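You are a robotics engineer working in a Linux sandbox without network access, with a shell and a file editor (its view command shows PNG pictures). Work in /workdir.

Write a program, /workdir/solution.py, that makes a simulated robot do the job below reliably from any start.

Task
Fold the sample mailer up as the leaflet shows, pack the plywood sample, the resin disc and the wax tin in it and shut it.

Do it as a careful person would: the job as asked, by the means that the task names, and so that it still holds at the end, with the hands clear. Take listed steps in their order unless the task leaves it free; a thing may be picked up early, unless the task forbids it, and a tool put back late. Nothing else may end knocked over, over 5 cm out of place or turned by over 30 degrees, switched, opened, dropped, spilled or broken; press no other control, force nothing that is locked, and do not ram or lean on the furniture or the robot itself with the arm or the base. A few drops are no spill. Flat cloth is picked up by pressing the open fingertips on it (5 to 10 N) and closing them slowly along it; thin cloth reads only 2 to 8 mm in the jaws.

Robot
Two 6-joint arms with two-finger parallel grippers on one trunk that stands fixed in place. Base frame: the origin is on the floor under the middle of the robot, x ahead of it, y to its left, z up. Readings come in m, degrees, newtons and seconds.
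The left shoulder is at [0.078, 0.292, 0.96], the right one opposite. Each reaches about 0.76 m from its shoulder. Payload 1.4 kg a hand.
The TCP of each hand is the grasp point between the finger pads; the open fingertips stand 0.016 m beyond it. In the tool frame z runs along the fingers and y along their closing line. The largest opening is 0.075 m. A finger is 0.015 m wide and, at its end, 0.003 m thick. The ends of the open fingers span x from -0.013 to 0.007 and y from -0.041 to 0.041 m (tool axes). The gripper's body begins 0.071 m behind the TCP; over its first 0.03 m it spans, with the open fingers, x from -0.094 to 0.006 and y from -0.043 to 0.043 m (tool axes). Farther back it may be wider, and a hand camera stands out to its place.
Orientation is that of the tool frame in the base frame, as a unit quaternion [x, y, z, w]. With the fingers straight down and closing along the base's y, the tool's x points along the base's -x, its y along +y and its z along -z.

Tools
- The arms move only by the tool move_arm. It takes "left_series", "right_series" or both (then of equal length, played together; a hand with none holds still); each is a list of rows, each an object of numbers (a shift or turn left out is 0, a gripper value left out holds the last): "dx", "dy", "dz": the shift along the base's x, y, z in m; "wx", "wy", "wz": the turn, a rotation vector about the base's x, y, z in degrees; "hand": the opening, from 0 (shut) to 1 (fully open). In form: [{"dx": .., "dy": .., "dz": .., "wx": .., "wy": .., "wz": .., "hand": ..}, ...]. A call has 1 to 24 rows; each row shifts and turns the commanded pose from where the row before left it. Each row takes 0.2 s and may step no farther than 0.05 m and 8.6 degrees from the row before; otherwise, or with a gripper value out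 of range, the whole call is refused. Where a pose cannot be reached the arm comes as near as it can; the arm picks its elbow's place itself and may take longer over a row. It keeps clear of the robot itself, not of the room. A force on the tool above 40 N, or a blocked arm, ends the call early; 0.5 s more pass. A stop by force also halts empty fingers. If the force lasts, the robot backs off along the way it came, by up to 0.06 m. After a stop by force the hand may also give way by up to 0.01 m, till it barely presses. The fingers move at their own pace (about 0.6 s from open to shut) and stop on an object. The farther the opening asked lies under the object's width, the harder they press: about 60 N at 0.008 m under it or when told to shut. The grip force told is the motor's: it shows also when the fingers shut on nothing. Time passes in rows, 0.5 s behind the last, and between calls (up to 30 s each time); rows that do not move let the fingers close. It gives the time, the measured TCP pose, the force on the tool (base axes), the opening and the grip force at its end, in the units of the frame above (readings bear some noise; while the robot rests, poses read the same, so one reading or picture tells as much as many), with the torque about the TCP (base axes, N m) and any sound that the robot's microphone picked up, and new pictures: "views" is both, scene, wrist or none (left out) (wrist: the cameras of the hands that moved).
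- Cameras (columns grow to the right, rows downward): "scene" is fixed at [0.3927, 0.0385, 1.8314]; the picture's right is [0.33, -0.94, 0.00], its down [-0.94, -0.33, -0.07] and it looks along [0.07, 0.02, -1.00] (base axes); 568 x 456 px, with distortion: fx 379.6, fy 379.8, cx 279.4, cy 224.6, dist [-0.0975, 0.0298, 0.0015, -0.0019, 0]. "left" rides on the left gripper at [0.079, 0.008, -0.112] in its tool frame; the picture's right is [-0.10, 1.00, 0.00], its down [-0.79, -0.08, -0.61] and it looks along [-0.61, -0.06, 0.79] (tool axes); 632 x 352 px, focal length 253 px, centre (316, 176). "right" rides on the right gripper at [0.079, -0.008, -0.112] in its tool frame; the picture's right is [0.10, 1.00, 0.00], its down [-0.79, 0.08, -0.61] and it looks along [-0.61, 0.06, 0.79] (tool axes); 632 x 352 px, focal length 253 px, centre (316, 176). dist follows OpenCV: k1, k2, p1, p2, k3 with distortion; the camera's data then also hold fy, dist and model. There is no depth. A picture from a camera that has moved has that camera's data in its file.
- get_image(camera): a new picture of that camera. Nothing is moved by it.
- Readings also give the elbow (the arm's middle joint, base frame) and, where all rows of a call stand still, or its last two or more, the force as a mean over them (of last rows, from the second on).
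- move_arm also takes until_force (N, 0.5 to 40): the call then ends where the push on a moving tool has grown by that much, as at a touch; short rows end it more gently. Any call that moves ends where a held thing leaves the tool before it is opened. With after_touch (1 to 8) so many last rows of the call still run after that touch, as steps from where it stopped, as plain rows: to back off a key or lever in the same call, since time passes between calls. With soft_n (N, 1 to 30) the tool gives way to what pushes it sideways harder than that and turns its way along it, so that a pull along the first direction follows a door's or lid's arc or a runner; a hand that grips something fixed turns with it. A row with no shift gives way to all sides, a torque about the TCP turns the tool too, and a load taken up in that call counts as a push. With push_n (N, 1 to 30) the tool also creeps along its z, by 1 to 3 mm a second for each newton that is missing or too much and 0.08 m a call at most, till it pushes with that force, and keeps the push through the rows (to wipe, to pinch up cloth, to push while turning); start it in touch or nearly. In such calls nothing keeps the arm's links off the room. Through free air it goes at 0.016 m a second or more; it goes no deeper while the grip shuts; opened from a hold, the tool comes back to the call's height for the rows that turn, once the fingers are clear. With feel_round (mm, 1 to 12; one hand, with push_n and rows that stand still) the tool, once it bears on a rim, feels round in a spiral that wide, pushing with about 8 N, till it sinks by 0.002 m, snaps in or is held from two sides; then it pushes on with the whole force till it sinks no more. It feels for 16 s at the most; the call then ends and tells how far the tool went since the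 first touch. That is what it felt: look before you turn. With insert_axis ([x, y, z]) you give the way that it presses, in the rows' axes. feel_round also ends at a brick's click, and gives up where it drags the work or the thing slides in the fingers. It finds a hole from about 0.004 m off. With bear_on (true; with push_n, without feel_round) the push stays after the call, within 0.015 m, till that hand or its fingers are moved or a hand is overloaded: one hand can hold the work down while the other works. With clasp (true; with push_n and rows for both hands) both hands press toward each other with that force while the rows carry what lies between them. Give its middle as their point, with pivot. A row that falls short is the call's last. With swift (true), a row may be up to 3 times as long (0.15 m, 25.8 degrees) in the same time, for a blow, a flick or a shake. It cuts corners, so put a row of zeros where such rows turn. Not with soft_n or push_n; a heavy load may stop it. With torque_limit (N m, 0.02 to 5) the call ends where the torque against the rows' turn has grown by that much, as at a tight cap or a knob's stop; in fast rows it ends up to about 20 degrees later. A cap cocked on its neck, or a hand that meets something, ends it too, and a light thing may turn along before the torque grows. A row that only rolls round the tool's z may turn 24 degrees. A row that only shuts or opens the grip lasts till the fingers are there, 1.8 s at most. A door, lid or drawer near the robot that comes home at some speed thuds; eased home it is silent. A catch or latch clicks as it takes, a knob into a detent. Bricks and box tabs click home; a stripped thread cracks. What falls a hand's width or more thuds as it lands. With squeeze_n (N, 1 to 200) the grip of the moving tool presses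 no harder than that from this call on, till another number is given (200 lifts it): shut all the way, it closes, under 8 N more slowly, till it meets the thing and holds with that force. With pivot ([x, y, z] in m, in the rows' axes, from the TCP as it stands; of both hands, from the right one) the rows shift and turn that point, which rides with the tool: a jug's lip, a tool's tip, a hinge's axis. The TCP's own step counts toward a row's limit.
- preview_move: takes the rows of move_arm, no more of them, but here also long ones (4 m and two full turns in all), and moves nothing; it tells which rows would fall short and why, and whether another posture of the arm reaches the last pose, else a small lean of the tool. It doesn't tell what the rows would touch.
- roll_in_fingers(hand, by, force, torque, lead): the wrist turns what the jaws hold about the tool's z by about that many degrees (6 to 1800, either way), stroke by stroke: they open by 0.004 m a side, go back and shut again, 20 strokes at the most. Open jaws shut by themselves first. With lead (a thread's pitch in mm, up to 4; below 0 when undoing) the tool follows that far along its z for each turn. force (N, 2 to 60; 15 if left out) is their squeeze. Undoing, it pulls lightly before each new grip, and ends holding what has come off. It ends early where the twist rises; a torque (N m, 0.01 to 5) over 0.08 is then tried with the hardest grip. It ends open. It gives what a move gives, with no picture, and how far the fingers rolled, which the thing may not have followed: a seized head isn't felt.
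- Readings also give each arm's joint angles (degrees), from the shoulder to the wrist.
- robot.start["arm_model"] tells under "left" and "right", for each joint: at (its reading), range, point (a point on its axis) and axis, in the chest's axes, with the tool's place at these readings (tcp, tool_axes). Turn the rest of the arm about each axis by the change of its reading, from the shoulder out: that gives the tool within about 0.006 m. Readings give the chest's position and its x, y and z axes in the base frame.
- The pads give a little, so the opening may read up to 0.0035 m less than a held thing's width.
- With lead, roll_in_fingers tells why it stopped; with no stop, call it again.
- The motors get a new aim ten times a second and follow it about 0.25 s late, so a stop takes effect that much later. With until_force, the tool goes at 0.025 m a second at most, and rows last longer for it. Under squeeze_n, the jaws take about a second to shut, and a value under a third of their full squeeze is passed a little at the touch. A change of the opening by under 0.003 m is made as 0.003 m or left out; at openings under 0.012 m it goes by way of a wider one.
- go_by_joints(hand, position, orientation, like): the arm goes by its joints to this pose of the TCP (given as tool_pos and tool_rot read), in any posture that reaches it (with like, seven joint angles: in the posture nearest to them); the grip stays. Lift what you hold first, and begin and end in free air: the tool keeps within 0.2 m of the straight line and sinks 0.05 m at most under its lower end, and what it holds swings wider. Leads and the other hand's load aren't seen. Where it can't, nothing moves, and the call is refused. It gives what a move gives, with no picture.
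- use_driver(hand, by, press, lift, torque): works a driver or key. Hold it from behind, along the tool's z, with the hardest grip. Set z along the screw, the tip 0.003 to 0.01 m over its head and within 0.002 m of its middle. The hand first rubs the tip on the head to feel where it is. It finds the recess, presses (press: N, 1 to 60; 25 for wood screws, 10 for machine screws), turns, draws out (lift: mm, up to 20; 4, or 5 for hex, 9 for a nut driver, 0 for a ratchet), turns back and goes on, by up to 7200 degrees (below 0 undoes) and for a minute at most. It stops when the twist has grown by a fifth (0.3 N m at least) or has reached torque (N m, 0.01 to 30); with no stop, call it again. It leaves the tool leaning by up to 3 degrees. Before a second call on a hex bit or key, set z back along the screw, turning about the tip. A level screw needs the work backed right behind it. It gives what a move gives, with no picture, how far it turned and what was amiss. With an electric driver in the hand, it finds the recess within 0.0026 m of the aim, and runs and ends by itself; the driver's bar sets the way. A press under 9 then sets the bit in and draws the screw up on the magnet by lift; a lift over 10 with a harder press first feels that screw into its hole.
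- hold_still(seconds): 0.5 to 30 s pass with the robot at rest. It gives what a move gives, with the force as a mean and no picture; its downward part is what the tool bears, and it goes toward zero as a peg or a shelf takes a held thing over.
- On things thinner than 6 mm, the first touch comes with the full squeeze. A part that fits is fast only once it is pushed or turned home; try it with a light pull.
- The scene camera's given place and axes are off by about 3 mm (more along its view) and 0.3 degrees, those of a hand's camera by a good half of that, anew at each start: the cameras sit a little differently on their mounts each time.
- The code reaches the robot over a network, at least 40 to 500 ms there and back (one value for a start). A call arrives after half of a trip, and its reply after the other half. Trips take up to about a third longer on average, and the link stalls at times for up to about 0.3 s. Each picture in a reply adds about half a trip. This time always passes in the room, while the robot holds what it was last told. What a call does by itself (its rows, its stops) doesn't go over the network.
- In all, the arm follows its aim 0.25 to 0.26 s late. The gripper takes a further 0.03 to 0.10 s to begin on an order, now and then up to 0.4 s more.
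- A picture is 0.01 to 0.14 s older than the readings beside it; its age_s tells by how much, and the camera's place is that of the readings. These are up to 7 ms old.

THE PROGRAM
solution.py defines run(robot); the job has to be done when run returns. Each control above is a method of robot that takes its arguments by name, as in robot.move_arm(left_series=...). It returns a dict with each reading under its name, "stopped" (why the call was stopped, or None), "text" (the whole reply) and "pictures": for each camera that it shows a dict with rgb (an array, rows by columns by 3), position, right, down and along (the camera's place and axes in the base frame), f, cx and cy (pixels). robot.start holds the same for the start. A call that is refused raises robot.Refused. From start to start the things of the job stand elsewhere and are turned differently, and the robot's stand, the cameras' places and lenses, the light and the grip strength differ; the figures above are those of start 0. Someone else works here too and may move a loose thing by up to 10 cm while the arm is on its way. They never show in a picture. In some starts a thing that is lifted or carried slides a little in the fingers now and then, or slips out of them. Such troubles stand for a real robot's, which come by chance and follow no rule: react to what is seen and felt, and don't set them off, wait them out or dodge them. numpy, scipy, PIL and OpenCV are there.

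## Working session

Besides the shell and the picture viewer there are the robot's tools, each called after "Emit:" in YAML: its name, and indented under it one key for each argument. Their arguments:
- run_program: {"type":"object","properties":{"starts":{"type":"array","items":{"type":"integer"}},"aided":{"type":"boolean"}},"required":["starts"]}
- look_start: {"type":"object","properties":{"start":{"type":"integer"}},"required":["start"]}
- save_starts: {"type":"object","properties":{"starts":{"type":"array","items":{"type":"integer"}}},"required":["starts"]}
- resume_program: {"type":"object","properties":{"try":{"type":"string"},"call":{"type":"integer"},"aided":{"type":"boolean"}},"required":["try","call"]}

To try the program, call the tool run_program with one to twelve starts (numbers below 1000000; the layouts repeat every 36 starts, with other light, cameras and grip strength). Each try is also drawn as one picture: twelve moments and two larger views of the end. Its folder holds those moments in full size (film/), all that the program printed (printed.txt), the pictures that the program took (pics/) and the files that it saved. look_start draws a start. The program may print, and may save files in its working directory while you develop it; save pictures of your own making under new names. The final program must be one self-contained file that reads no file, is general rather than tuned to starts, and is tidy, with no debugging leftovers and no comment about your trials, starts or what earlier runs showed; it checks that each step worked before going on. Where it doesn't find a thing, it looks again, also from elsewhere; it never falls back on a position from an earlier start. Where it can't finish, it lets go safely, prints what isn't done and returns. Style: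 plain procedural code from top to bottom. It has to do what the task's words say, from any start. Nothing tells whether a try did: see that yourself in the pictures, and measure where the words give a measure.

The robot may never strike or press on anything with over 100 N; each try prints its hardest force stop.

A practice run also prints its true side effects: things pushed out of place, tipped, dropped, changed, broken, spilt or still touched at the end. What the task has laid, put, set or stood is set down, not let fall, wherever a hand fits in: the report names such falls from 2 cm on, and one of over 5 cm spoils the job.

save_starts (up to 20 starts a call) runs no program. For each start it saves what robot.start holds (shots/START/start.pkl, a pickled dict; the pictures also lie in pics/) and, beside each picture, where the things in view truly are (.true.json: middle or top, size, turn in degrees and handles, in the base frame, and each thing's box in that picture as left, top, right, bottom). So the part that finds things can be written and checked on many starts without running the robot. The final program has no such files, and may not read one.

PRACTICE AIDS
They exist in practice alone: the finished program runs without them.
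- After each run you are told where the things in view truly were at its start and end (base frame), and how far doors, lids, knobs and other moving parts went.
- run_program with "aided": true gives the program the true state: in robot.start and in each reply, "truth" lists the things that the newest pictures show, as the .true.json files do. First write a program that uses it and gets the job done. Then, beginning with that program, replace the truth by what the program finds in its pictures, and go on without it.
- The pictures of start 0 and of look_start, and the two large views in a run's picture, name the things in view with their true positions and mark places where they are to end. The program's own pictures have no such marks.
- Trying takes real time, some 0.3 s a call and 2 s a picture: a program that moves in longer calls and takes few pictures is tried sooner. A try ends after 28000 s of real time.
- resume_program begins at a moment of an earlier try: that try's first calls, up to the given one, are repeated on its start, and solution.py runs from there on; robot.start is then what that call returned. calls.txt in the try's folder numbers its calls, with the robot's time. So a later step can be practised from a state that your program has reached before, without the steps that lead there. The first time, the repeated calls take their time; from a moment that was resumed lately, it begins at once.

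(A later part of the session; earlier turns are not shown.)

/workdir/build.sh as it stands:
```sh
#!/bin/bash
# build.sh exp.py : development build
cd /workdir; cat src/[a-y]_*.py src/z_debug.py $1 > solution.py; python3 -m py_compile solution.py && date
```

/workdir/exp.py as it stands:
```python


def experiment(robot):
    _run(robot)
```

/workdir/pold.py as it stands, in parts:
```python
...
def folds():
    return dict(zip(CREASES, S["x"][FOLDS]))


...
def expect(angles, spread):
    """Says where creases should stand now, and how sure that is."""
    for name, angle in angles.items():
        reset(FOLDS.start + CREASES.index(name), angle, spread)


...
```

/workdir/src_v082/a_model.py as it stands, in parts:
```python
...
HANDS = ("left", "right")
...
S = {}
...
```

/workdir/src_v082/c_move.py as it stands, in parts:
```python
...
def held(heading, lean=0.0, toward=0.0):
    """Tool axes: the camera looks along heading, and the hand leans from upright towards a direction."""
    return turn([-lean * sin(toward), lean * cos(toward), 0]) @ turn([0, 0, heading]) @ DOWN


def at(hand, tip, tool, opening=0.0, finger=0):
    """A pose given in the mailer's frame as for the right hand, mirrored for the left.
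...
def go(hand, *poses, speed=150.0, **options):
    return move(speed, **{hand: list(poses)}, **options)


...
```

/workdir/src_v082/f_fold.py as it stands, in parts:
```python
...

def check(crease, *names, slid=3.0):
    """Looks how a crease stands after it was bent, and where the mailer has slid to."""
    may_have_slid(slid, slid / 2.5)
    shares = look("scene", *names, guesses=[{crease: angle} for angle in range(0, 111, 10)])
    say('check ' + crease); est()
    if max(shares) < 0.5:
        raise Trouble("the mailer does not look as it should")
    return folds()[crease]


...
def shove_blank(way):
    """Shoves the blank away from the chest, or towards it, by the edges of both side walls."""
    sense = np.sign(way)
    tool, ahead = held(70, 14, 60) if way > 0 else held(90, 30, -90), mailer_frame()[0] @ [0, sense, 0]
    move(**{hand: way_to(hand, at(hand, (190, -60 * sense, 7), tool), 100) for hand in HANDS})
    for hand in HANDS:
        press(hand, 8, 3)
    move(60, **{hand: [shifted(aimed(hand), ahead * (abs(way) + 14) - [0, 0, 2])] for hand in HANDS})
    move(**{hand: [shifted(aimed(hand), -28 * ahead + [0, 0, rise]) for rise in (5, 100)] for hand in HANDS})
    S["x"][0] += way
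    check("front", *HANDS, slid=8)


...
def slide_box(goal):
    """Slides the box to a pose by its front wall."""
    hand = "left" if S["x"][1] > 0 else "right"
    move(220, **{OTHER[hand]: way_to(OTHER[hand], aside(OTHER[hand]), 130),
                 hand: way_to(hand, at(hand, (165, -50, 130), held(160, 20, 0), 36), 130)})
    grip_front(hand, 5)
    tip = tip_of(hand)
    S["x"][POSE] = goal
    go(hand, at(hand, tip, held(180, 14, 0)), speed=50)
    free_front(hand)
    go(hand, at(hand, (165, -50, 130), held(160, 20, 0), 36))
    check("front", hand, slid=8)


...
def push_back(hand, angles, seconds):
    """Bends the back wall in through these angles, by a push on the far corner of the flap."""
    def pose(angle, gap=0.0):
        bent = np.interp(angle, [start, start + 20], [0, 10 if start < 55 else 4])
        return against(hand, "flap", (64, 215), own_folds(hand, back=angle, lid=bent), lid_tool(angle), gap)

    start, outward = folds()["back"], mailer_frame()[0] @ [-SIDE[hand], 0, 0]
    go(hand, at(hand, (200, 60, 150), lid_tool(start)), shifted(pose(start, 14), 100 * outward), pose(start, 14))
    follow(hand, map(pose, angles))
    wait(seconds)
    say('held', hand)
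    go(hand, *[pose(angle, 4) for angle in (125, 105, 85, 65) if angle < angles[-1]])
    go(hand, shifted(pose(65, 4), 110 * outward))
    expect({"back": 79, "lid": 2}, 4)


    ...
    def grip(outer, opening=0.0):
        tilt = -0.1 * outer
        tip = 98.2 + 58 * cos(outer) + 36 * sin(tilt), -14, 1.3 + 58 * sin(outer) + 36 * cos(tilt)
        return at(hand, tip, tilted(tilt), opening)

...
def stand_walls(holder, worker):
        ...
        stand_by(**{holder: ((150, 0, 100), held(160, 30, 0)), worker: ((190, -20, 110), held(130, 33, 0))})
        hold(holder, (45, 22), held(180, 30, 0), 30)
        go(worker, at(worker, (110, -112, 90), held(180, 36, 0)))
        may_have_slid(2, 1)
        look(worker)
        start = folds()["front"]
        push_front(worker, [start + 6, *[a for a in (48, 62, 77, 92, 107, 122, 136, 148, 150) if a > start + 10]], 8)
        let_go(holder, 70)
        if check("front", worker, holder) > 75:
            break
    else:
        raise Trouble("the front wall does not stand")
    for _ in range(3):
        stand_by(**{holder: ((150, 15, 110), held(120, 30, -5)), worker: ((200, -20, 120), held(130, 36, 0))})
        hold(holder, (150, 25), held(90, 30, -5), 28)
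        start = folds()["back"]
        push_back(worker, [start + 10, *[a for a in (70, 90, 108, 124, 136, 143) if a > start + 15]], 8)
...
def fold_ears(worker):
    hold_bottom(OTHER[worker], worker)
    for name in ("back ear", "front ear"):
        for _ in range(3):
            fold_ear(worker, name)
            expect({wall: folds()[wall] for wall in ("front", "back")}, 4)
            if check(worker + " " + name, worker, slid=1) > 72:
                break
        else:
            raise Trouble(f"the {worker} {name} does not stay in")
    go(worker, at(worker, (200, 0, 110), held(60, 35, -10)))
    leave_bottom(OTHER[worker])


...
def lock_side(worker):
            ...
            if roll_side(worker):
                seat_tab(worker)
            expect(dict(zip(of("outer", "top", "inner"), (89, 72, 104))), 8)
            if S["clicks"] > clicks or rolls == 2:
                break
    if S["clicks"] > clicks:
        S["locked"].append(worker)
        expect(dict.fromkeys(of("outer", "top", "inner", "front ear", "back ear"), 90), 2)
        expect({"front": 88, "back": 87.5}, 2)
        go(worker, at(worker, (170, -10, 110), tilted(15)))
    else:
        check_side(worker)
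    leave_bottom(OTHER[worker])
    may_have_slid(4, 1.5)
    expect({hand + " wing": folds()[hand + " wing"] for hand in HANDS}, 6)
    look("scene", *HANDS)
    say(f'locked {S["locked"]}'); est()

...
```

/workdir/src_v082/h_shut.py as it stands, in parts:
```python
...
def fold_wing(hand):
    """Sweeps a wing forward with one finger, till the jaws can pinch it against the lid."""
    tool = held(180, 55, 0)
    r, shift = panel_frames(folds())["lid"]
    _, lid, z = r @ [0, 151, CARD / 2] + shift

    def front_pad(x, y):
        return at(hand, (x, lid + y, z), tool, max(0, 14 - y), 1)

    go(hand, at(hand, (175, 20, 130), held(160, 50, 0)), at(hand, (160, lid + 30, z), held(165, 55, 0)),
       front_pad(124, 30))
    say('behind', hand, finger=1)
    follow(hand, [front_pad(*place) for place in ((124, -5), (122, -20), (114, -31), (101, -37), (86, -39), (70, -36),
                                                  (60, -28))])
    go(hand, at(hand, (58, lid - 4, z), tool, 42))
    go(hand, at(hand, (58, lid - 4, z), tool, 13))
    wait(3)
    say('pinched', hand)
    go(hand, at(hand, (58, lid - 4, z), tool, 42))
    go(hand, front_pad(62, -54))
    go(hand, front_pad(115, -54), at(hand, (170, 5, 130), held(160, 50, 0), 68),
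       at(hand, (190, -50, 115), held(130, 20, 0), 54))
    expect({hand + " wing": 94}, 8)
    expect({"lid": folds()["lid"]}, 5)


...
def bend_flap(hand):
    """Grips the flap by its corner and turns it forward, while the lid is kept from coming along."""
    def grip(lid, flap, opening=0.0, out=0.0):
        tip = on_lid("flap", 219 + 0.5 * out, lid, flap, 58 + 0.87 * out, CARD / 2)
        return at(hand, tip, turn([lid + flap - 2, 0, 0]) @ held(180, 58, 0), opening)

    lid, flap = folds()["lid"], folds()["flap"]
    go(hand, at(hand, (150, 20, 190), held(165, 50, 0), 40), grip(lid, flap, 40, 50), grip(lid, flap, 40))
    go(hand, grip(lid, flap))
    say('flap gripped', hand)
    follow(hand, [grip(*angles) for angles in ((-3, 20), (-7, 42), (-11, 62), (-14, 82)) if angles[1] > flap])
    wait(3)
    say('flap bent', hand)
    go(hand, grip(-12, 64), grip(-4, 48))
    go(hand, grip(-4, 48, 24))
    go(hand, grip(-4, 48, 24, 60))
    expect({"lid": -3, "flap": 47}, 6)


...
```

```bash
cd /workdir && python3 - <<'E'
p='/workdir/src/f_fold.py'; s=open(p).read()
def rep(a,b,n=1):
    global s
    assert s.count(a)==n,(a,s.count(a)); s=s.replace(a,b)
rep('def check(crease, *names, slid=3.0):','def check(crease, *names, slid=3.0, least=0):')
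rep('for angle in range(0, 111, 10)])','for angle in range(least, 111, 10)])')
rep('check("front", *HANDS, slid=8)','check("front", *HANDS, slid=8, least=20)')
rep('check("front", hand, slid=8)','check("front", hand, slid=8, least=60)')
rep('''    expect({"back": 79, "lid": 2}, 4)
''','''    expect({"back": 79}, 4)
    expect({"lid": 3}, 1.3)
''')
rep('''            expect({wall: folds()[wall] for wall in ("front", "back")}, 4)
''','''            expect({wall: 70 if wall in name else folds()[wall] for wall in ("front", "back")}, 4)
''')
rep('''        expect({"front": 88, "back": 87.5}, 2)
''','''        expect({"front": 87.6 + 0.9 * len(S["locked"]), "back": 86.2 + 1.5 * len(S["locked"])}, 0.6)
        expect({"lid": 0}, 1.3)
''')
rep('if check("front", worker, holder) > 75:','if check("front", worker, holder, least=20) > 75:')
open(p,'w').write(s)
p='/workdir/src/h_shut.py'; s=open(p).read()
rep('''    expect({"lid": folds()["lid"]}, 5)
''','''    expect({"lid": 1.7}, 1.3)
''')
rep('''    lid, flap = folds()["lid"], folds()["flap"]
    go(hand, at(hand, (150, 20, 190), held(165, 50, 0), 40), grip(lid, flap, 40, 50), grip(lid, flap, 40))
''','''    lid, flap = np.clip(folds()["lid"], -3, 4), max(0, folds()["flap"])
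    go(hand, at(hand, (150, 20, 190), held(165, 50, 0), 50), grip(lid, flap, 50, 50), grip(lid, flap, 50))
''')
rep('''    expect({"lid": -3, "flap": 47}, 6)
''','''    expect({"lid": -2}, 2.5)
    expect({"flap": 45}, 6)
''')
open(p,'w').write(s)
E
grep -n "shove_blank\|front.*< 55\|< 15" src/*.py; cat src/g_pack.py; sed -n 1,37p src/e_arrange.py; sed -n 84,356p src/e_arrange.py
```

```text
src/d_find.py:35:    for yaw in range(-180, 180, 4) if folds()["front"] < 15 else range(-138, -41, 4):
src/f_fold.py:23:        elif not put_right() and abs(S["x"][POSE] - before).max() < 15:
src/f_fold.py:33:    if folds()["front"] < 15:
src/f_fold.py:37:    elif folds()["front"] < 55:
src/f_fold.py:39:            shove_blank(-off[0])
src/f_fold.py:47:def shove_blank(way):


# ---------------------------------------------------------------- packing

PLACE_IN_BOX = {PLY: (53, 0), DISC: (-53, 19), TIN: (-7, -10)}
TRAIL = 3.0


def in_box(place):
    """A place on the table, with its yaw, in the mailer's frame."""
    r, origin = mailer_frame()
    return np.array([*(r.T @ ([*place[:2], TABLE] - origin))[:2], wrap(2 * (place[2] - S["x"][POSE][2])) / 2])


def look_in_box(hand, items):
    """Looks into the box from its end, and notes where these items lie in it, as far as they are seen there."""
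    travel(hand, at(hand, (50, -38, 110), held(180, 17, -90), 75), 110)
    may_have_slid(2, 1)
    look(hand)
    view = shoot(hand)
    for item in items:
        score, place = find_in_box(item, view)
        say(f'in box {item} {score:.2f} {in_box(place)}')
        if score > 0.45 and (abs(in_box(place)[:2]) < (80, 35)).all():
            S["packed"][item] = in_box(place)
    things()
    go(hand, at(hand, (190, -45, 110), held(130, 20, -45), 70))


def place_for(item):
    """The place in the box, near the usual one, where the item and the fingers keep clear of what lies there."""
    half = SIZE[item][0] / 2
    needed = np.vstack([footprint(item, 0), [[s * (half + 8), y] for s in (1, -1) for y in (-10, 8)]])
    others = [np.float32(footprint(other, yaw) + [x, y]) for other, (x, y, yaw) in S["packed"].items()]

    def merit(place):
        room = [-cv2.pointPolygonTest(other, tuple(point), True) for other in others for point in needed + place]
        return min([5, *room]) - 0.04 * np.linalg.norm(place - np.array(PLACE_IN_BOX[item]))

    ys = [y for y in range(-13, 20) if SIZE[item][1] / 2 - 37 <= y <= 41 - SIZE[item][1] / 2]
    return max([PLACE_IN_BOX[item], *[(x, y) for x in range(-55, 56, 2) for y in ys[::2]]], key=merit)


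def slide_in_fingers(item):
    """How far ahead of the fingertips the item sits. The disc is seen too nearly edge on for that."""
    hand = HAND_FOR[item]
    if item == DISC:
        return 0.0
    tip = true_arm(hand)[0] + true_arm(hand)[1] @ TIP
    score, place = find_item(item, shoot(hand), tip, 24, tip_height(hand) - S["grasp height"])
    ahead = (in_box(place) - in_box(tip))[1]
    say(f'in hand {item} {score:.2f} {ahead:.1f}', hand)
    return ahead if score > 0.4 and abs(ahead) > 5 else 0.0


def put_in(item):
    """Carries the item in the hand into the box and sets it down there; False if that does not work out."""
    hand, lean, low = HAND_FOR[item], PACKING_LEAN[item], S["grasp height"]
    beside, tool, _ = at(hand, (300, -18, 0), tilted(0, lean))
    carry(item, beside + tool @ TIP, tool)
    go(hand, at(hand, (185, -18, low + 29), tilted(0, lean)))
    may_have_slid(2, 1)
    look(hand)
    ahead = slide_in_fingers(item)
    things()
    if not holds(item) or abs(ahead) > 14:
        return False
    x, y = np.array(place_for(item)) * [-SIDE[hand], 1] - [TRAIL, ahead]
    tool = tilted(-np.sign(x) * np.interp(abs(x), [30, 50], [0, 11]), lean)
    go(hand, at(hand, (160, -18, low + 79), tool), at(hand, (x, -12, low + 79), tool))
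    for shift in (0, 4, -4, 7):
        go(hand, at(hand, (x + shift, y, low + 69), tool))
        if not holds(item):
            return False
        follow(hand, [at(hand, (x + shift, y, low + z), tool) for z in (49, 29, 17, 9)], speed=70)
        say(f'lowered at {x + shift:.0f} {y:.0f}', hand)
        if tip_of(hand)[2] < low + 14:
            break
    else:
        go(hand, at(hand, (x, y, low + 69), tool), at(hand, (x, -12, low + 79), tool),
           at(hand, (185, -18, low + 79), tool))
        return False
    release(item, 6)
    say('released', hand)
    (x, y, _), opening = tip_of(hand), aimed(hand)[2]
    go(hand, at(hand, (x, y, 45), tool, opening), at(hand, (x, y - 4, 90), tool, opening), speed=90)
    go(hand, at(hand, (max(x, 30), -35, 110), tilted(0, 25), opening))
    return True


def pack(item):
    hand = HAND_FOR[item]
    for _ in range(6):
        if pick(item, [PACKING_LEAN[item]]) is None:
            park(item)
            continue
        if not put_in(item) and holds(item):
            beside, tool, _ = at(hand, (300, -18, 0), tilted(0, PACKING_LEAN[item]))
            if set_down(item, [*(beside + tool @ TIP)[:2], S["x"][POSE][2]], tool):
                continue
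        go(hand, (*aimed(hand)[:2], SIZE[item][0] + 6), squeeze_n=200)
        S["carried"] = None
        look_in_box(hand, [*S["packed"], item])
        if item in S["packed"]:
            del S["items"][item]
            go(hand, aside(hand), speed=250)
            return
        search_items([item])
    raise Trouble(f"the {item} cannot be packed")


# ---------------------------------------------------------------- arranging the table

HAND_FOR = {PLY: "right", DISC: "right", TIN: "left"}
PACKING_LEAN = {PLY: 31, DISC: 39, TIN: 25}
GRASP_HEIGHT = 7.0
MIDDLE = 45j
FRICTION_RADIUS = 135.0
WORK_X = 397.0


def pose_at(place, height, tool, opening=0.0):
    """The pose with the fingertips at this height over a place of the table."""
    return np.array([*place[:2], TABLE + height]) - tool @ TIP, tool, opening


def bearing_of(hand, place):
    return np.degrees(np.arctan2(place[1] - 300 * SIDE[hand], place[0] - 60))


def aside(hand, x=300, y=390):
    return pose_at((x, y * SIDE[hand]), 200, held(-75 * SIDE[hand], 8, 180), 75)


def way_to(hand, pose, height):
    """Up to a height, across with the wrist turning the way it can, and down to the pose."""
    start, end = (shifted(p, [0, 0, max(0, TABLE + height - (p[0] + p[1] @ TIP)[2])]) for p in (aimed(hand), pose))
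    places = np.linspace(start[0], end[0], 7)[1:-1]
    angles = np.linspace(inverse(hand, *start[:2]), inverse(hand, *end[:2]), 7)[1:-1]
    return [start, *[(place, forward(hand, q)[1], start[2]) for place, q in zip(places, angles)], end, pose]


def travel(hand, pose, height=70, speed=200):
    return go(hand, *way_to(hand, pose, height), speed=speed)



def grasp_for(item, place, leans):
    """The heading and lean with which the hand can take or put the item at this place, or None."""
    hand, room = HAND_FOR[item], free_room([item])
    bearing = bearing_of(hand, place)
    if item == PLY:
        headings = sorted((place[2] + 90, place[2] - 90), key=lambda heading: abs(wrap(heading - bearing)))
    else:
        headings = [bearing - SIDE[hand] * angle for angle in (60, 30, 0, 90, -30, -60)]
    for least in (14, 4):
        for lean in leans:
            for heading in headings:
                tool = held(heading, lean, heading + 180)
                fingers = complex(*place[:2]) + np.array([37j, -37j]) * np.exp(1j * np.radians(heading))
                if room_at(room, fingers).min() > least and all(
                        reachable(hand, pose_at(place, height, tool)) for height in (0, 65)):
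                    return heading, lean
    return None


def draw_near(item):
    """Hooks the fingers behind an item that lies too far away, and draws it towards the shoulder."""
    hand, place = HAND_FOR[item], S["items"][item]
    bearing = bearing_of(hand, place)
    tool, outward = held(bearing - 90 * SIDE[hand], 52, bearing + 180), np.array([cos(bearing), sin(bearing), 0])
    behind = place + outward * ((footprint(item, place[2]) @ outward[:2]).max() + 24)
    if margin(hand, pose_at(behind, 35, tool)) < 0 or (place - 130 * outward)[0] < S["edge"] + 50:
        raise Trouble(f"the {item} lies out of reach")
    if not travel(hand, pose_at(behind, 8, tool), 40, 120):
        return
    go(hand, pose_at(behind - 130 * outward, 8, tool), speed=80)
    go(hand, pose_at(behind - 115 * outward, 70, tool))
    S["items"][item] = place - 120 * outward


def holds(item):
    return -6 < S["reply"][HAND_FOR[item] + "_opening"] * 1000 - SIZE[item][0] < 4


def tip_height(hand):
    return (true_arm(hand)[0] + true_arm(hand)[1] @ TIP)[2] - TABLE


def pick(item, leans):
    """Takes an item off the table; returns the lean of the grasp, or None where no grasp of these leans reaches it."""
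    hand, opening = HAND_FOR[item], SIZE[item][0] + 26
    ahead, missed = 0.0, False
    for _ in range(8):
        grasp = grasp_for(item, S["items"][item], leans)
        if grasp is None:
            return None
        heading, lean = grasp
        tool, forward_way = held(heading, lean, heading + 180), np.array([cos(heading), sin(heading), 0])
        travel(hand, pose_at(S["items"][item], 60, tool, opening), 70)
        score, place = find_item(item, shoot(hand), S["items"][item], 130)
        say(f'see {item} {score:.2f} {place} was {S["items"][item]} grasp {heading:.0f} {lean}')
        if score < 0.4:
            search_items([item])
            continue
        moved, S["items"][item] = place - S["items"][item], place
        if missed and abs(moved @ forward_way) > 5:
            ahead += 3 * np.sign(moved @ forward_way)
        twist, missed = wrap(2 * moved[2]) / 2, False
        if np.hypot(*moved[:2]) > 22 or abs(twist) > 15 or grasp_for(item, place, [lean]) is None:
            continue
        tool, place = turn([0, 0, twist]) @ tool, place + forward_way * (ahead + lean / 8) * (item != PLY)
        go(hand, pose_at(place, 32, tool, opening), speed=90)
        if go(hand, pose_at(place, GRASP_HEIGHT, tool, opening), speed=70):
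            go(hand, pose_at(place, GRASP_HEIGHT, tool), squeeze_n=25)
            S["grasp height"] = max(GRASP_HEIGHT, tip_height(hand))
            go(hand, pose_at(place, S["grasp height"] + 29, tool), speed=90)
            say(f'lifted {item} at {S["grasp height"]:.1f}', hand)
            if holds(item):
                S["carried"] = item
                return lean
        go(hand, pose_at(place, GRASP_HEIGHT + 4, tool, opening), pose_at(place, 60, tool, opening), squeeze_n=200)
        missed = True
    raise Trouble(f"the {item} cannot be picked up")


def release(item, play):
    """Lowers the item till it stands, and opens the fingers by so much."""
    hand = HAND_FOR[item]
    press(hand, 6, 3)
    go(hand, (*aimed(hand)[:2], SIZE[item][0] + play), squeeze_n=200)
    S["carried"] = None


def carry(item, place, tool):
    """Carries the item in the hand to a place, just high enough to pass over the others."""
    hand, height = HAND_FOR[item], S["grasp height"] + 29
    travel(hand, pose_at(place, height, tool), height, 130)


def set_down(item, place, tool):
    """Sets the item in the hand down at a place of the table; False if it has slipped out on the way."""
    hand = HAND_FOR[item]
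    carry(item, place, tool)
    if not holds(item):
        go(hand, (*aimed(hand)[:2], 75), squeeze_n=200)
        S["carried"] = None
        return False
    go(hand, pose_at(place, S["grasp height"] + 6, tool), speed=70)
    release(item, 20)
    let_go(hand, 55)
    S["items"][item] = np.array(place, float)
    return True


def park(item):
    """Puts an item aside, clear of the folding, and turned so that it is easy to pack."""
    hand = HAND_FOR[item]
    for _ in range(5):
        lean = pick(item, (min(31, PACKING_LEAN[item]), 15, 0, 30, 40, -15, -28, -34, -39))
        if lean is None:
            draw_near(item)
            continue
        room, first = free_room([item]), max(S["edge"] + 65, 380 if item == PLY else 330)
        r, origin = mailer_frame()
        blank = (EDGE @ r.T + origin)[:, :2]
        for place in [(x, y * SIDE[hand], 90) for y in (410, 470) for x in np.arange(first, 560, 20)]:
            grasp = grasp_for(item, place, [lean])
            free = min(room_at(room, place[0] + 1j * place[1]) - 25, np.linalg.norm(blank - place[:2], axis=1).min())
            if grasp and free > 55 and grasp_for(item, place, [PACKING_LEAN[item]]):
                break
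        else:
            place, grasp = S["items"][item], None
        if set_down(item, place, held(grasp[0], lean, grasp[0] + 180) if grasp else aimed(hand)[1]):
            say(f'parked {item} {np.array(place)}', hand)
            return
        search_items([item])
    raise Trouble(f"the {item} cannot be put aside")


def edge_pushes():
    """All pushes on the flat blank's rim, as complex numbers counted from its middle.

    Returns the rim, and for each push the finger's place, the outward direction there, the blank's shift and turn
    for each mm of the finger's way, and the length of that way."""
    room = cv2.distanceTransform(1 - filled((600, 600), [panel[3] + 300 for panel in PANELS.values()]), cv2.DIST_L2, 5)
    free = room[tuple(np.round(EDGE + 18 * EDGE_NORMAL + 300).astype(int).T[:2])] > 16
    points, outward = EDGE @ [1, 1j, 0] - MIDDLE, EDGE_NORMAL @ [1, 1j, 0]
    straight = (np.roll(outward, 2) / np.roll(outward, -2)).real > 0.85
    chosen, slant, length = (grid.ravel() for grid in np.meshgrid(
        np.flatnonzero(free & straight)[::4], (-16, 0, 16), (12, 25, 42, 65, 95, 130, 175, 230)))
    force = -outward[chosen] * np.exp(1j * np.radians(slant))
    spin = (points[chosen].conj() * force).imag / FRICTION_RADIUS ** 2 + 1e-9
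    speed = abs(force + 1j * spin * points[chosen])
    return points[free][::6], points[chosen] + 4 * outward[chosen], outward[chosen], force / speed, spin / speed, length


RIM, PUSH_AT, PUSH_OUT, PUSH_SHIFT, PUSH_SPIN, PUSH_LENGTH = edge_pushes()


def pushed(middle, facing, shares):
    """The blank's middle and facing after these shares of each push, and the finger's place."""
    spin = np.exp(1j * PUSH_SPIN * PUSH_LENGTH * np.array(shares)[:, None])
    middles = middle + facing * PUSH_SHIFT * (spin - 1) / (1j * PUSH_SPIN)
    return middles, facing * spin, middles + facing * spin * PUSH_AT


def remoteness(middle, facing, goal):
    """How far the blank is from its goal; far to the side, where the samples wait, counts more."""
    off = middle - goal
    return np.hypot(np.hypot(off.real, 0.6 * off.imag), 220 * np.angle(facing * 1j)) + np.maximum(0, abs(off.imag) - 90)


def rate_pushes(middle, facing, goal, room):
    """The blank's middle and facing after each push, and how far it then is from the goal; infinite if unsafe."""
    middles, facings, fingers = pushed(middle, facing, (0, 0.25, 0.5, 0.75, 1))
    fingers[0] += 12 * facing * PUSH_OUT
    gaps = room_at(room, middles[..., None] + facings[..., None] * RIM).min(2)
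    arm = fingers - 60 - 300j * np.sign(fingers[2].imag)
    outward = (np.diff(fingers, axis=0) / arm[1:]).real * abs(arm[1:]) / abs(np.diff(fingers, axis=0))
    safe = ((gaps.min(0) >= min(14, gaps[0, 0])) & (middles.real.min(0) > min(S["edge"] + 70, middle.real - 2))
            & (fingers.real.min(0) > max(S["edge"] + 16, 235)) & (room_at(room, fingers).min(0) > 45)
            & (abs(arm[1:]) < 530 - 100 * outward).all(0) & (abs(arm) < 640).all(0))
    return middles[-1], facings[-1], np.where(safe, remoteness(middles[-1], facings[-1], goal), np.inf)


def push_tool(hand, track):
    """An attitude in which the fingertips trail the wrist all along this track, so that they cannot dig in."""
    way = (track[-1] - track[0]) / abs(track[-1] - track[0])
    arm = track.mean() - 60 - 300j * SIDE[hand]
    runs = np.diff(track[1:]) / abs(np.diff(track[1:]))
    headings = sorted(-SIDE[hand] * np.array([25, 70, 115]), key=lambda a: abs(wrap(a - np.angle(way, deg=True))))
    for back in (0, 14, 28, 40):
        lean = 24 * way - back * arm / abs(arm)
        for heading in headings:
            tool = held(heading, min(abs(lean), 48), np.angle(lean, deg=True))
            trail = ((tool @ [-44, 0, -180]) @ [1, 1j, 0] / runs).real
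            if trail.min() > 35 and all(reachable(hand, pose_at((z.real, z.imag), height, tool))
                                        for z in track[[0, len(track) // 2, -1]] for height in (0, 60)):
                return tool
    return None


def strokes(goal, stalls):
    """Strokes of a fingertip that take the blank towards its goal, the best first: track, force and result.

    Each push on the rim is rated together with the best one after it; places where a push has just stalled are
    shunned. Where none helps, the fingertip drags the blank by its top, which then follows about half of the way."""
    r, origin = mailer_frame()
    facing, room = complex(*r[:2, 0]), free_room()
    middle = complex(*origin[:2]) + facing * MIDDLE
    middles, facings, first = rate_pushes(middle, facing, goal, room)
    first[(abs(middle + facing * PUSH_AT - np.array(stalls)[:, None]) < 22).any(0)] = np.inf
    order = np.argsort(first)[:np.isfinite(first).sum()]
    order = np.r_[order[:50], order[50:650:6]]
    second = np.array([min(first[k], rate_pushes(middles[k], facings[k], goal, room)[2].min() + 5) for k in order])
    for k, after in sorted(zip(order, second), key=lambda pair: 0.25 * first[pair[0]] + pair[1]):
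        if after < max(60, remoteness(middle, facing, goal) - 30) and PUSH_LENGTH[k] > min(20 * len(stalls), 40):
            middles, facings, fingers = pushed(middle, facing, np.linspace(0, 1, int(PUSH_LENGTH[k] / 45) + 2))
            yield np.r_[fingers[0, k] + 12 * facing * PUSH_OUT[k], fingers[:, k]], 7, middles[-1, k], facings[-1, k]
    for length, start in [(length, start) for length in (70, 45, 25) for start in (-0.5, -1, -1.5)]:
        way = (goal - middle) * min(1, length / abs(goal - middle))
        track = middle + way * np.linspace(start, start + 2, 5)
        if track.real.min() > S["edge"] + 25:
            yield track, 12, middle + way, facing


def stroke(hand, tool, track, force):
    """Draws a fingertip along a track, bearing down lightly."""
    places = np.c_[track.real, track.imag]
    if abs(aimed(OTHER[hand])[0][1]) < 380:
        go(OTHER[hand], aside(OTHER[hand]), speed=250)
    if not travel(hand, pose_at(places[0], 7, tool), 60):
        travel(hand, aside(hand), 130)
        return
    press(hand, force, 3)
    level, lead = (aimed(hand)[0] + tool @ TIP)[2] - TABLE, np.zeros(2)
    lowest = level - 5
    for place in places[1:]:
        if not go(hand, pose_at(place + lead, level, tool), speed=110):
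            break
        miss = pose_at(place, level, tool)[0] - true_arm(hand)[0]
        lead = np.clip(lead + 0.8 * miss[:2], -15, 15)
        level = max(lowest, level + np.clip((lift_force(hand) - force) / 4, -1.5, 3))
    go(hand, shifted((*true_arm(hand)[:2], 0.0), [0, 0, 60]))


def blank_goal():
    """The pose for the flat blank: before the robot with the lid away, between the table's edge and the leaflet."""
    return np.array([max(min(WORK_X, leaflet_at(0, 110) - 266), S["edge"] + 92), 0, -90])


def slide_blank():
    """Pushes the flat blank by its rim till it lies at its goal."""
    goal, stalls = blank_goal(), []
    for _ in range(24):
        off = S["x"][POSE] - goal
        if abs(off[0]) < 9 and abs(off[1]) < 20 and abs(wrap(off[2])) < 3:
            S["x"][2] = wrap(S["x"][2])
            return
        for track, force, middle, facing in strokes(complex(*goal[:2]) - 1j * MIDDLE, stalls):
            hand = "left" if track.mean().imag > 0 else "right"
            tool = push_tool(hand, track)
            if tool is not None:
                break
        else:
            raise Trouble("the hands cannot get at the blank")
        stroke(hand, tool, track, force)
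        end = middle - facing * MIDDLE
        S["x"][POSE] = end.real, end.imag, np.angle(facing, deg=True)
        may_have_slid(12, 6)
        if look("scene")[0]:
            look(hand)
        else:
            search_mailer()
        stalled = np.linalg.norm((S["x"][POSE] - goal - off) * [1, 1, 3]) < 7
        stalls = [*stalls, track[1]] if stalled else []
        say(f'{hand} {force} planned {end:.0f} {np.angle(facing, deg=True):.0f} est {S["x"][POSE]}')
    raise Trouble("the blank will not go to its place")
```

```bash
cd /workdir && ./build.sh exp.py && timeout 500 python3 mock.py 400 0 0 | tail -20
```

```text
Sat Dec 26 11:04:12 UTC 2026
stage 1
   lift_walls>stand_by:1313 {'l chest finger': 0, 'r j4': 3, 'l j6': 3, 'l chest cam': -1}
   slide_blank>stroke:1248 {'l j6': 3, 'l chest cam': -1, 'l chest finger': 0}
   lift_walls>poke:1399 {'hands finger-body': 26}
   lift_walls>lift_by_wing:1442 {'hands finger-yawmotor': 25}
stage 2
stage 3
stage 4
stage 5
stage 6
   pack>pick:1075 {'r chest body': 28, 'l chest cam': 24}
   pack>pick:1088 {'r chest body': 29}
   pack>pick:1089 {'r chest wrist': 28}
   pack>pick:1090 {'r chest wrist': 28}
   pack>pick:1092 {'r chest body': 30}
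   put_in>carry:1113 {'r chest body': 30, 'r chest cam': 27}
stage 7
stage 8
stage 9
mock ok, sim time 670
```

```bash
cd /workdir && wc -l src/*.py && diff -r src src_v082 | head -200
```

```text
   167 src/a_model.py
   409 src/b_see.py
   198 src/c_move.py
   164 src/d_find.py
   356 src/e_arrange.py
   491 src/f_fold.py
   109 src/g_pack.py
   160 src/h_shut.py
    77 src/y_main.py
   106 src/z_debug.py
  2237 total
diff -r src/b_see.py src_v082/b_see.py
176,183d175
< def card_on_table(view):
<     """The view's card map, NaN also where the floor lies behind, which is as brown as card."""
<     rim = [[S["edge"] + 3, y, TABLE] for y in range(-800, 801, 50)] + [[-300, y, TABLE] for y in (800, -800)]
<     floor = np.zeros(view["cam"]["shape"], np.uint8)
<     paint(floor, view["cam"], np.array(rim, float), convex=False)
<     return np.where(floor, np.float32(np.nan), card_map(view, view["logs"]))
< 
< 
242,243c234,235
< def refine(name, picture, card, tint, prior):
<     """Fits the state to the picture's edges, found in the card map and placed by the tint, which blur does not widen.
---
> def refine(name, picture, card, prior, reaches):
>     """Fits the state to the picture's edges.
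247c239
<     for limit in (24, 18, 13, 9, 6, 4, 3, 3):
---
>     for limit in reaches:
255d246
<         gap += find_edges(tint, pixels + (gap[:, None] - 1) * normals, normals, np.full(len(gap), 4.0))[0] - 1
312,313c303
<     card, prior = card_on_table(view), S["x"].copy()
<     tint = np.exp(view["logs"][..., 0]) * (1 - np.exp(-hues(view, view["logs"])[0])) / 255
---
>     card, prior = card_map(view, view["logs"]), S["x"].copy()
316c306
<     information, count, visible = refine(name, picture, card, tint, prior)
---
>     information, count, visible = refine(name, picture, card, prior, (24, 18, 13, 9, 6, 4, 3, 3))
333c323
<         evidence = area * np.nan_to_num(2 * card_on_table(view) - 1)
---
>         evidence = area * np.nan_to_num(2 * card_map(view, view["logs"]) - 1)
diff -r src/f_fold.py src_v082/f_fold.py
5c5
< def check(crease, *names, slid=3.0, least=0):
---
> def check(crease, *names, slid=3.0):
8c8
<     shares = look("scene", *names, guesses=[{crease: angle} for angle in range(least, 111, 10)])
---
>     shares = look("scene", *names, guesses=[{crease: angle} for angle in range(0, 111, 10)])
57c57
<     check("front", *HANDS, slid=8, least=20)
---
>     check("front", *HANDS, slid=8)
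86c86
<     check("front", hand, slid=8, least=60)
---
>     check("front", hand, slid=8)
219,220c219
<     expect({"back": 79}, 4)
<     expect({"lid": 3}, 1.3)
---
>     expect({"back": 79, "lid": 2}, 4)
378c377
<         if check("front", worker, holder, least=20) > 75:
---
>         if check("front", worker, holder) > 75:
417c416
<             expect({wall: 70 if wall in name else folds()[wall] for wall in ("front", "back")}, 4)
---
>             expect({wall: folds()[wall] for wall in ("front", "back")}, 4)
473,474c472
<         expect({"front": 87.6 + 0.9 * len(S["locked"]), "back": 86.2 + 1.5 * len(S["locked"])}, 0.6)
<         expect({"lid": 0}, 1.3)
---
>         expect({"front": 88, "back": 87.5}, 2)
diff -r src/h_shut.py src_v082/h_shut.py
31c31
<     expect({"lid": 1.7}, 1.3)
---
>     expect({"lid": folds()["lid"]}, 5)
46,47c46,47
<     lid, flap = np.clip(folds()["lid"], -3, 4), max(0, folds()["flap"])
<     go(hand, at(hand, (150, 20, 190), held(165, 50, 0), 50), grip(lid, flap, 50, 50), grip(lid, flap, 50))
---
>     lid, flap = folds()["lid"], folds()["flap"]
>     go(hand, at(hand, (150, 20, 190), held(165, 50, 0), 40), grip(lid, flap, 40, 50), grip(lid, flap, 40))
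56,57c56
<     expect({"lid": -2}, 2.5)
<     expect({"flap": 45}, 6)
---
>     expect({"lid": -3, "flap": 47}, 6)
```

```bash
cd /workdir && cp -r src src_v083 && cat exp.py && cat src/y_main.py
```

```text
def experiment(robot):
    _run(robot)


# ---------------------------------------------------------------- the job

def begin(robot):
    start_state()
    S.update(robot=robot, reply=robot.start, items={}, packed={}, locked=[], carried=None, clicks=0, edge=170.0)
    S["sent"] = {hand: (*read_pose(hand), 75.0) for hand in HANDS}


def arrange():
    survey()
    note('edge', S['edge']); say('surveyed'); est(); things()
    for item in sorted(SIZE, key=lambda item: S["items"][item][0]):
        if abs(S["items"][item][1]) < 350:
            park(item)
    slide_blank()
    say('placed'); est(); things()


def pack_all():
    for item in SIZE:
        if item not in S["packed"]:
            pack(item)


def withdraw():
    """Lets go of whatever the hands hold, and takes them out of the way."""
    wait(0.5)
    item = S["carried"]
    if item and holds(item):
        hand, place = HAND_FOR[item], S["items"][item]
        heading, lean = grasp_for(item, place, (PACKING_LEAN[item], 15, 0)) or (0, 0)
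        tool = held(heading, lean, heading + 180)
        travel(hand, pose_at(place, 40, tool), 90)
        set_down(item, place, tool)
    for hand in HANDS:
        go(hand, (*aimed(hand)[:2], max(30, aimed(hand)[2])), squeeze_n=200)
        travel(hand, aside(hand), 130)


STAGES = [("laying out the blank", arrange),
          ("creasing the front and back walls", lambda: lift_walls("right", "left")),
          ("standing them up", lambda: stand_walls("right", "left")),
          ("folding in the left ears", lambda: fold_ears("left")),
          ("folding in the right ears", lambda: fold_ears("right")),
          ("locking the side walls", lock_sides),
          ("packing the samples", pack_all),
          ("folding the wings and the flap", fold_wings_and_flap),
          ("shutting the lid", shut_box)]


def attempt(step):
    """Runs a step; returns what went wrong, or None."""
    try:
        step()
    except (Trouble, S["robot"].Refused, ValueError, cv2.error) as error:
        note('TROUBLE', error)
        return str(error) or "a step has failed"
    return None


def run(robot):
    begin(robot)
    for k, (_, stage) in enumerate(STAGES):
        note('== stage', k)
        trouble = attempt(stage)
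        if trouble:
            attempt(withdraw)
            trouble = attempt(stage)
        if trouble:
            attempt(withdraw)
            print(f"Stopped because {trouble}. Not done: {'; '.join(name for name, _ in STAGES[k:])}.")
            return
        checkpoint()
    attempt(withdraw)
    print("The mailer is folded, packed and shut.")
```

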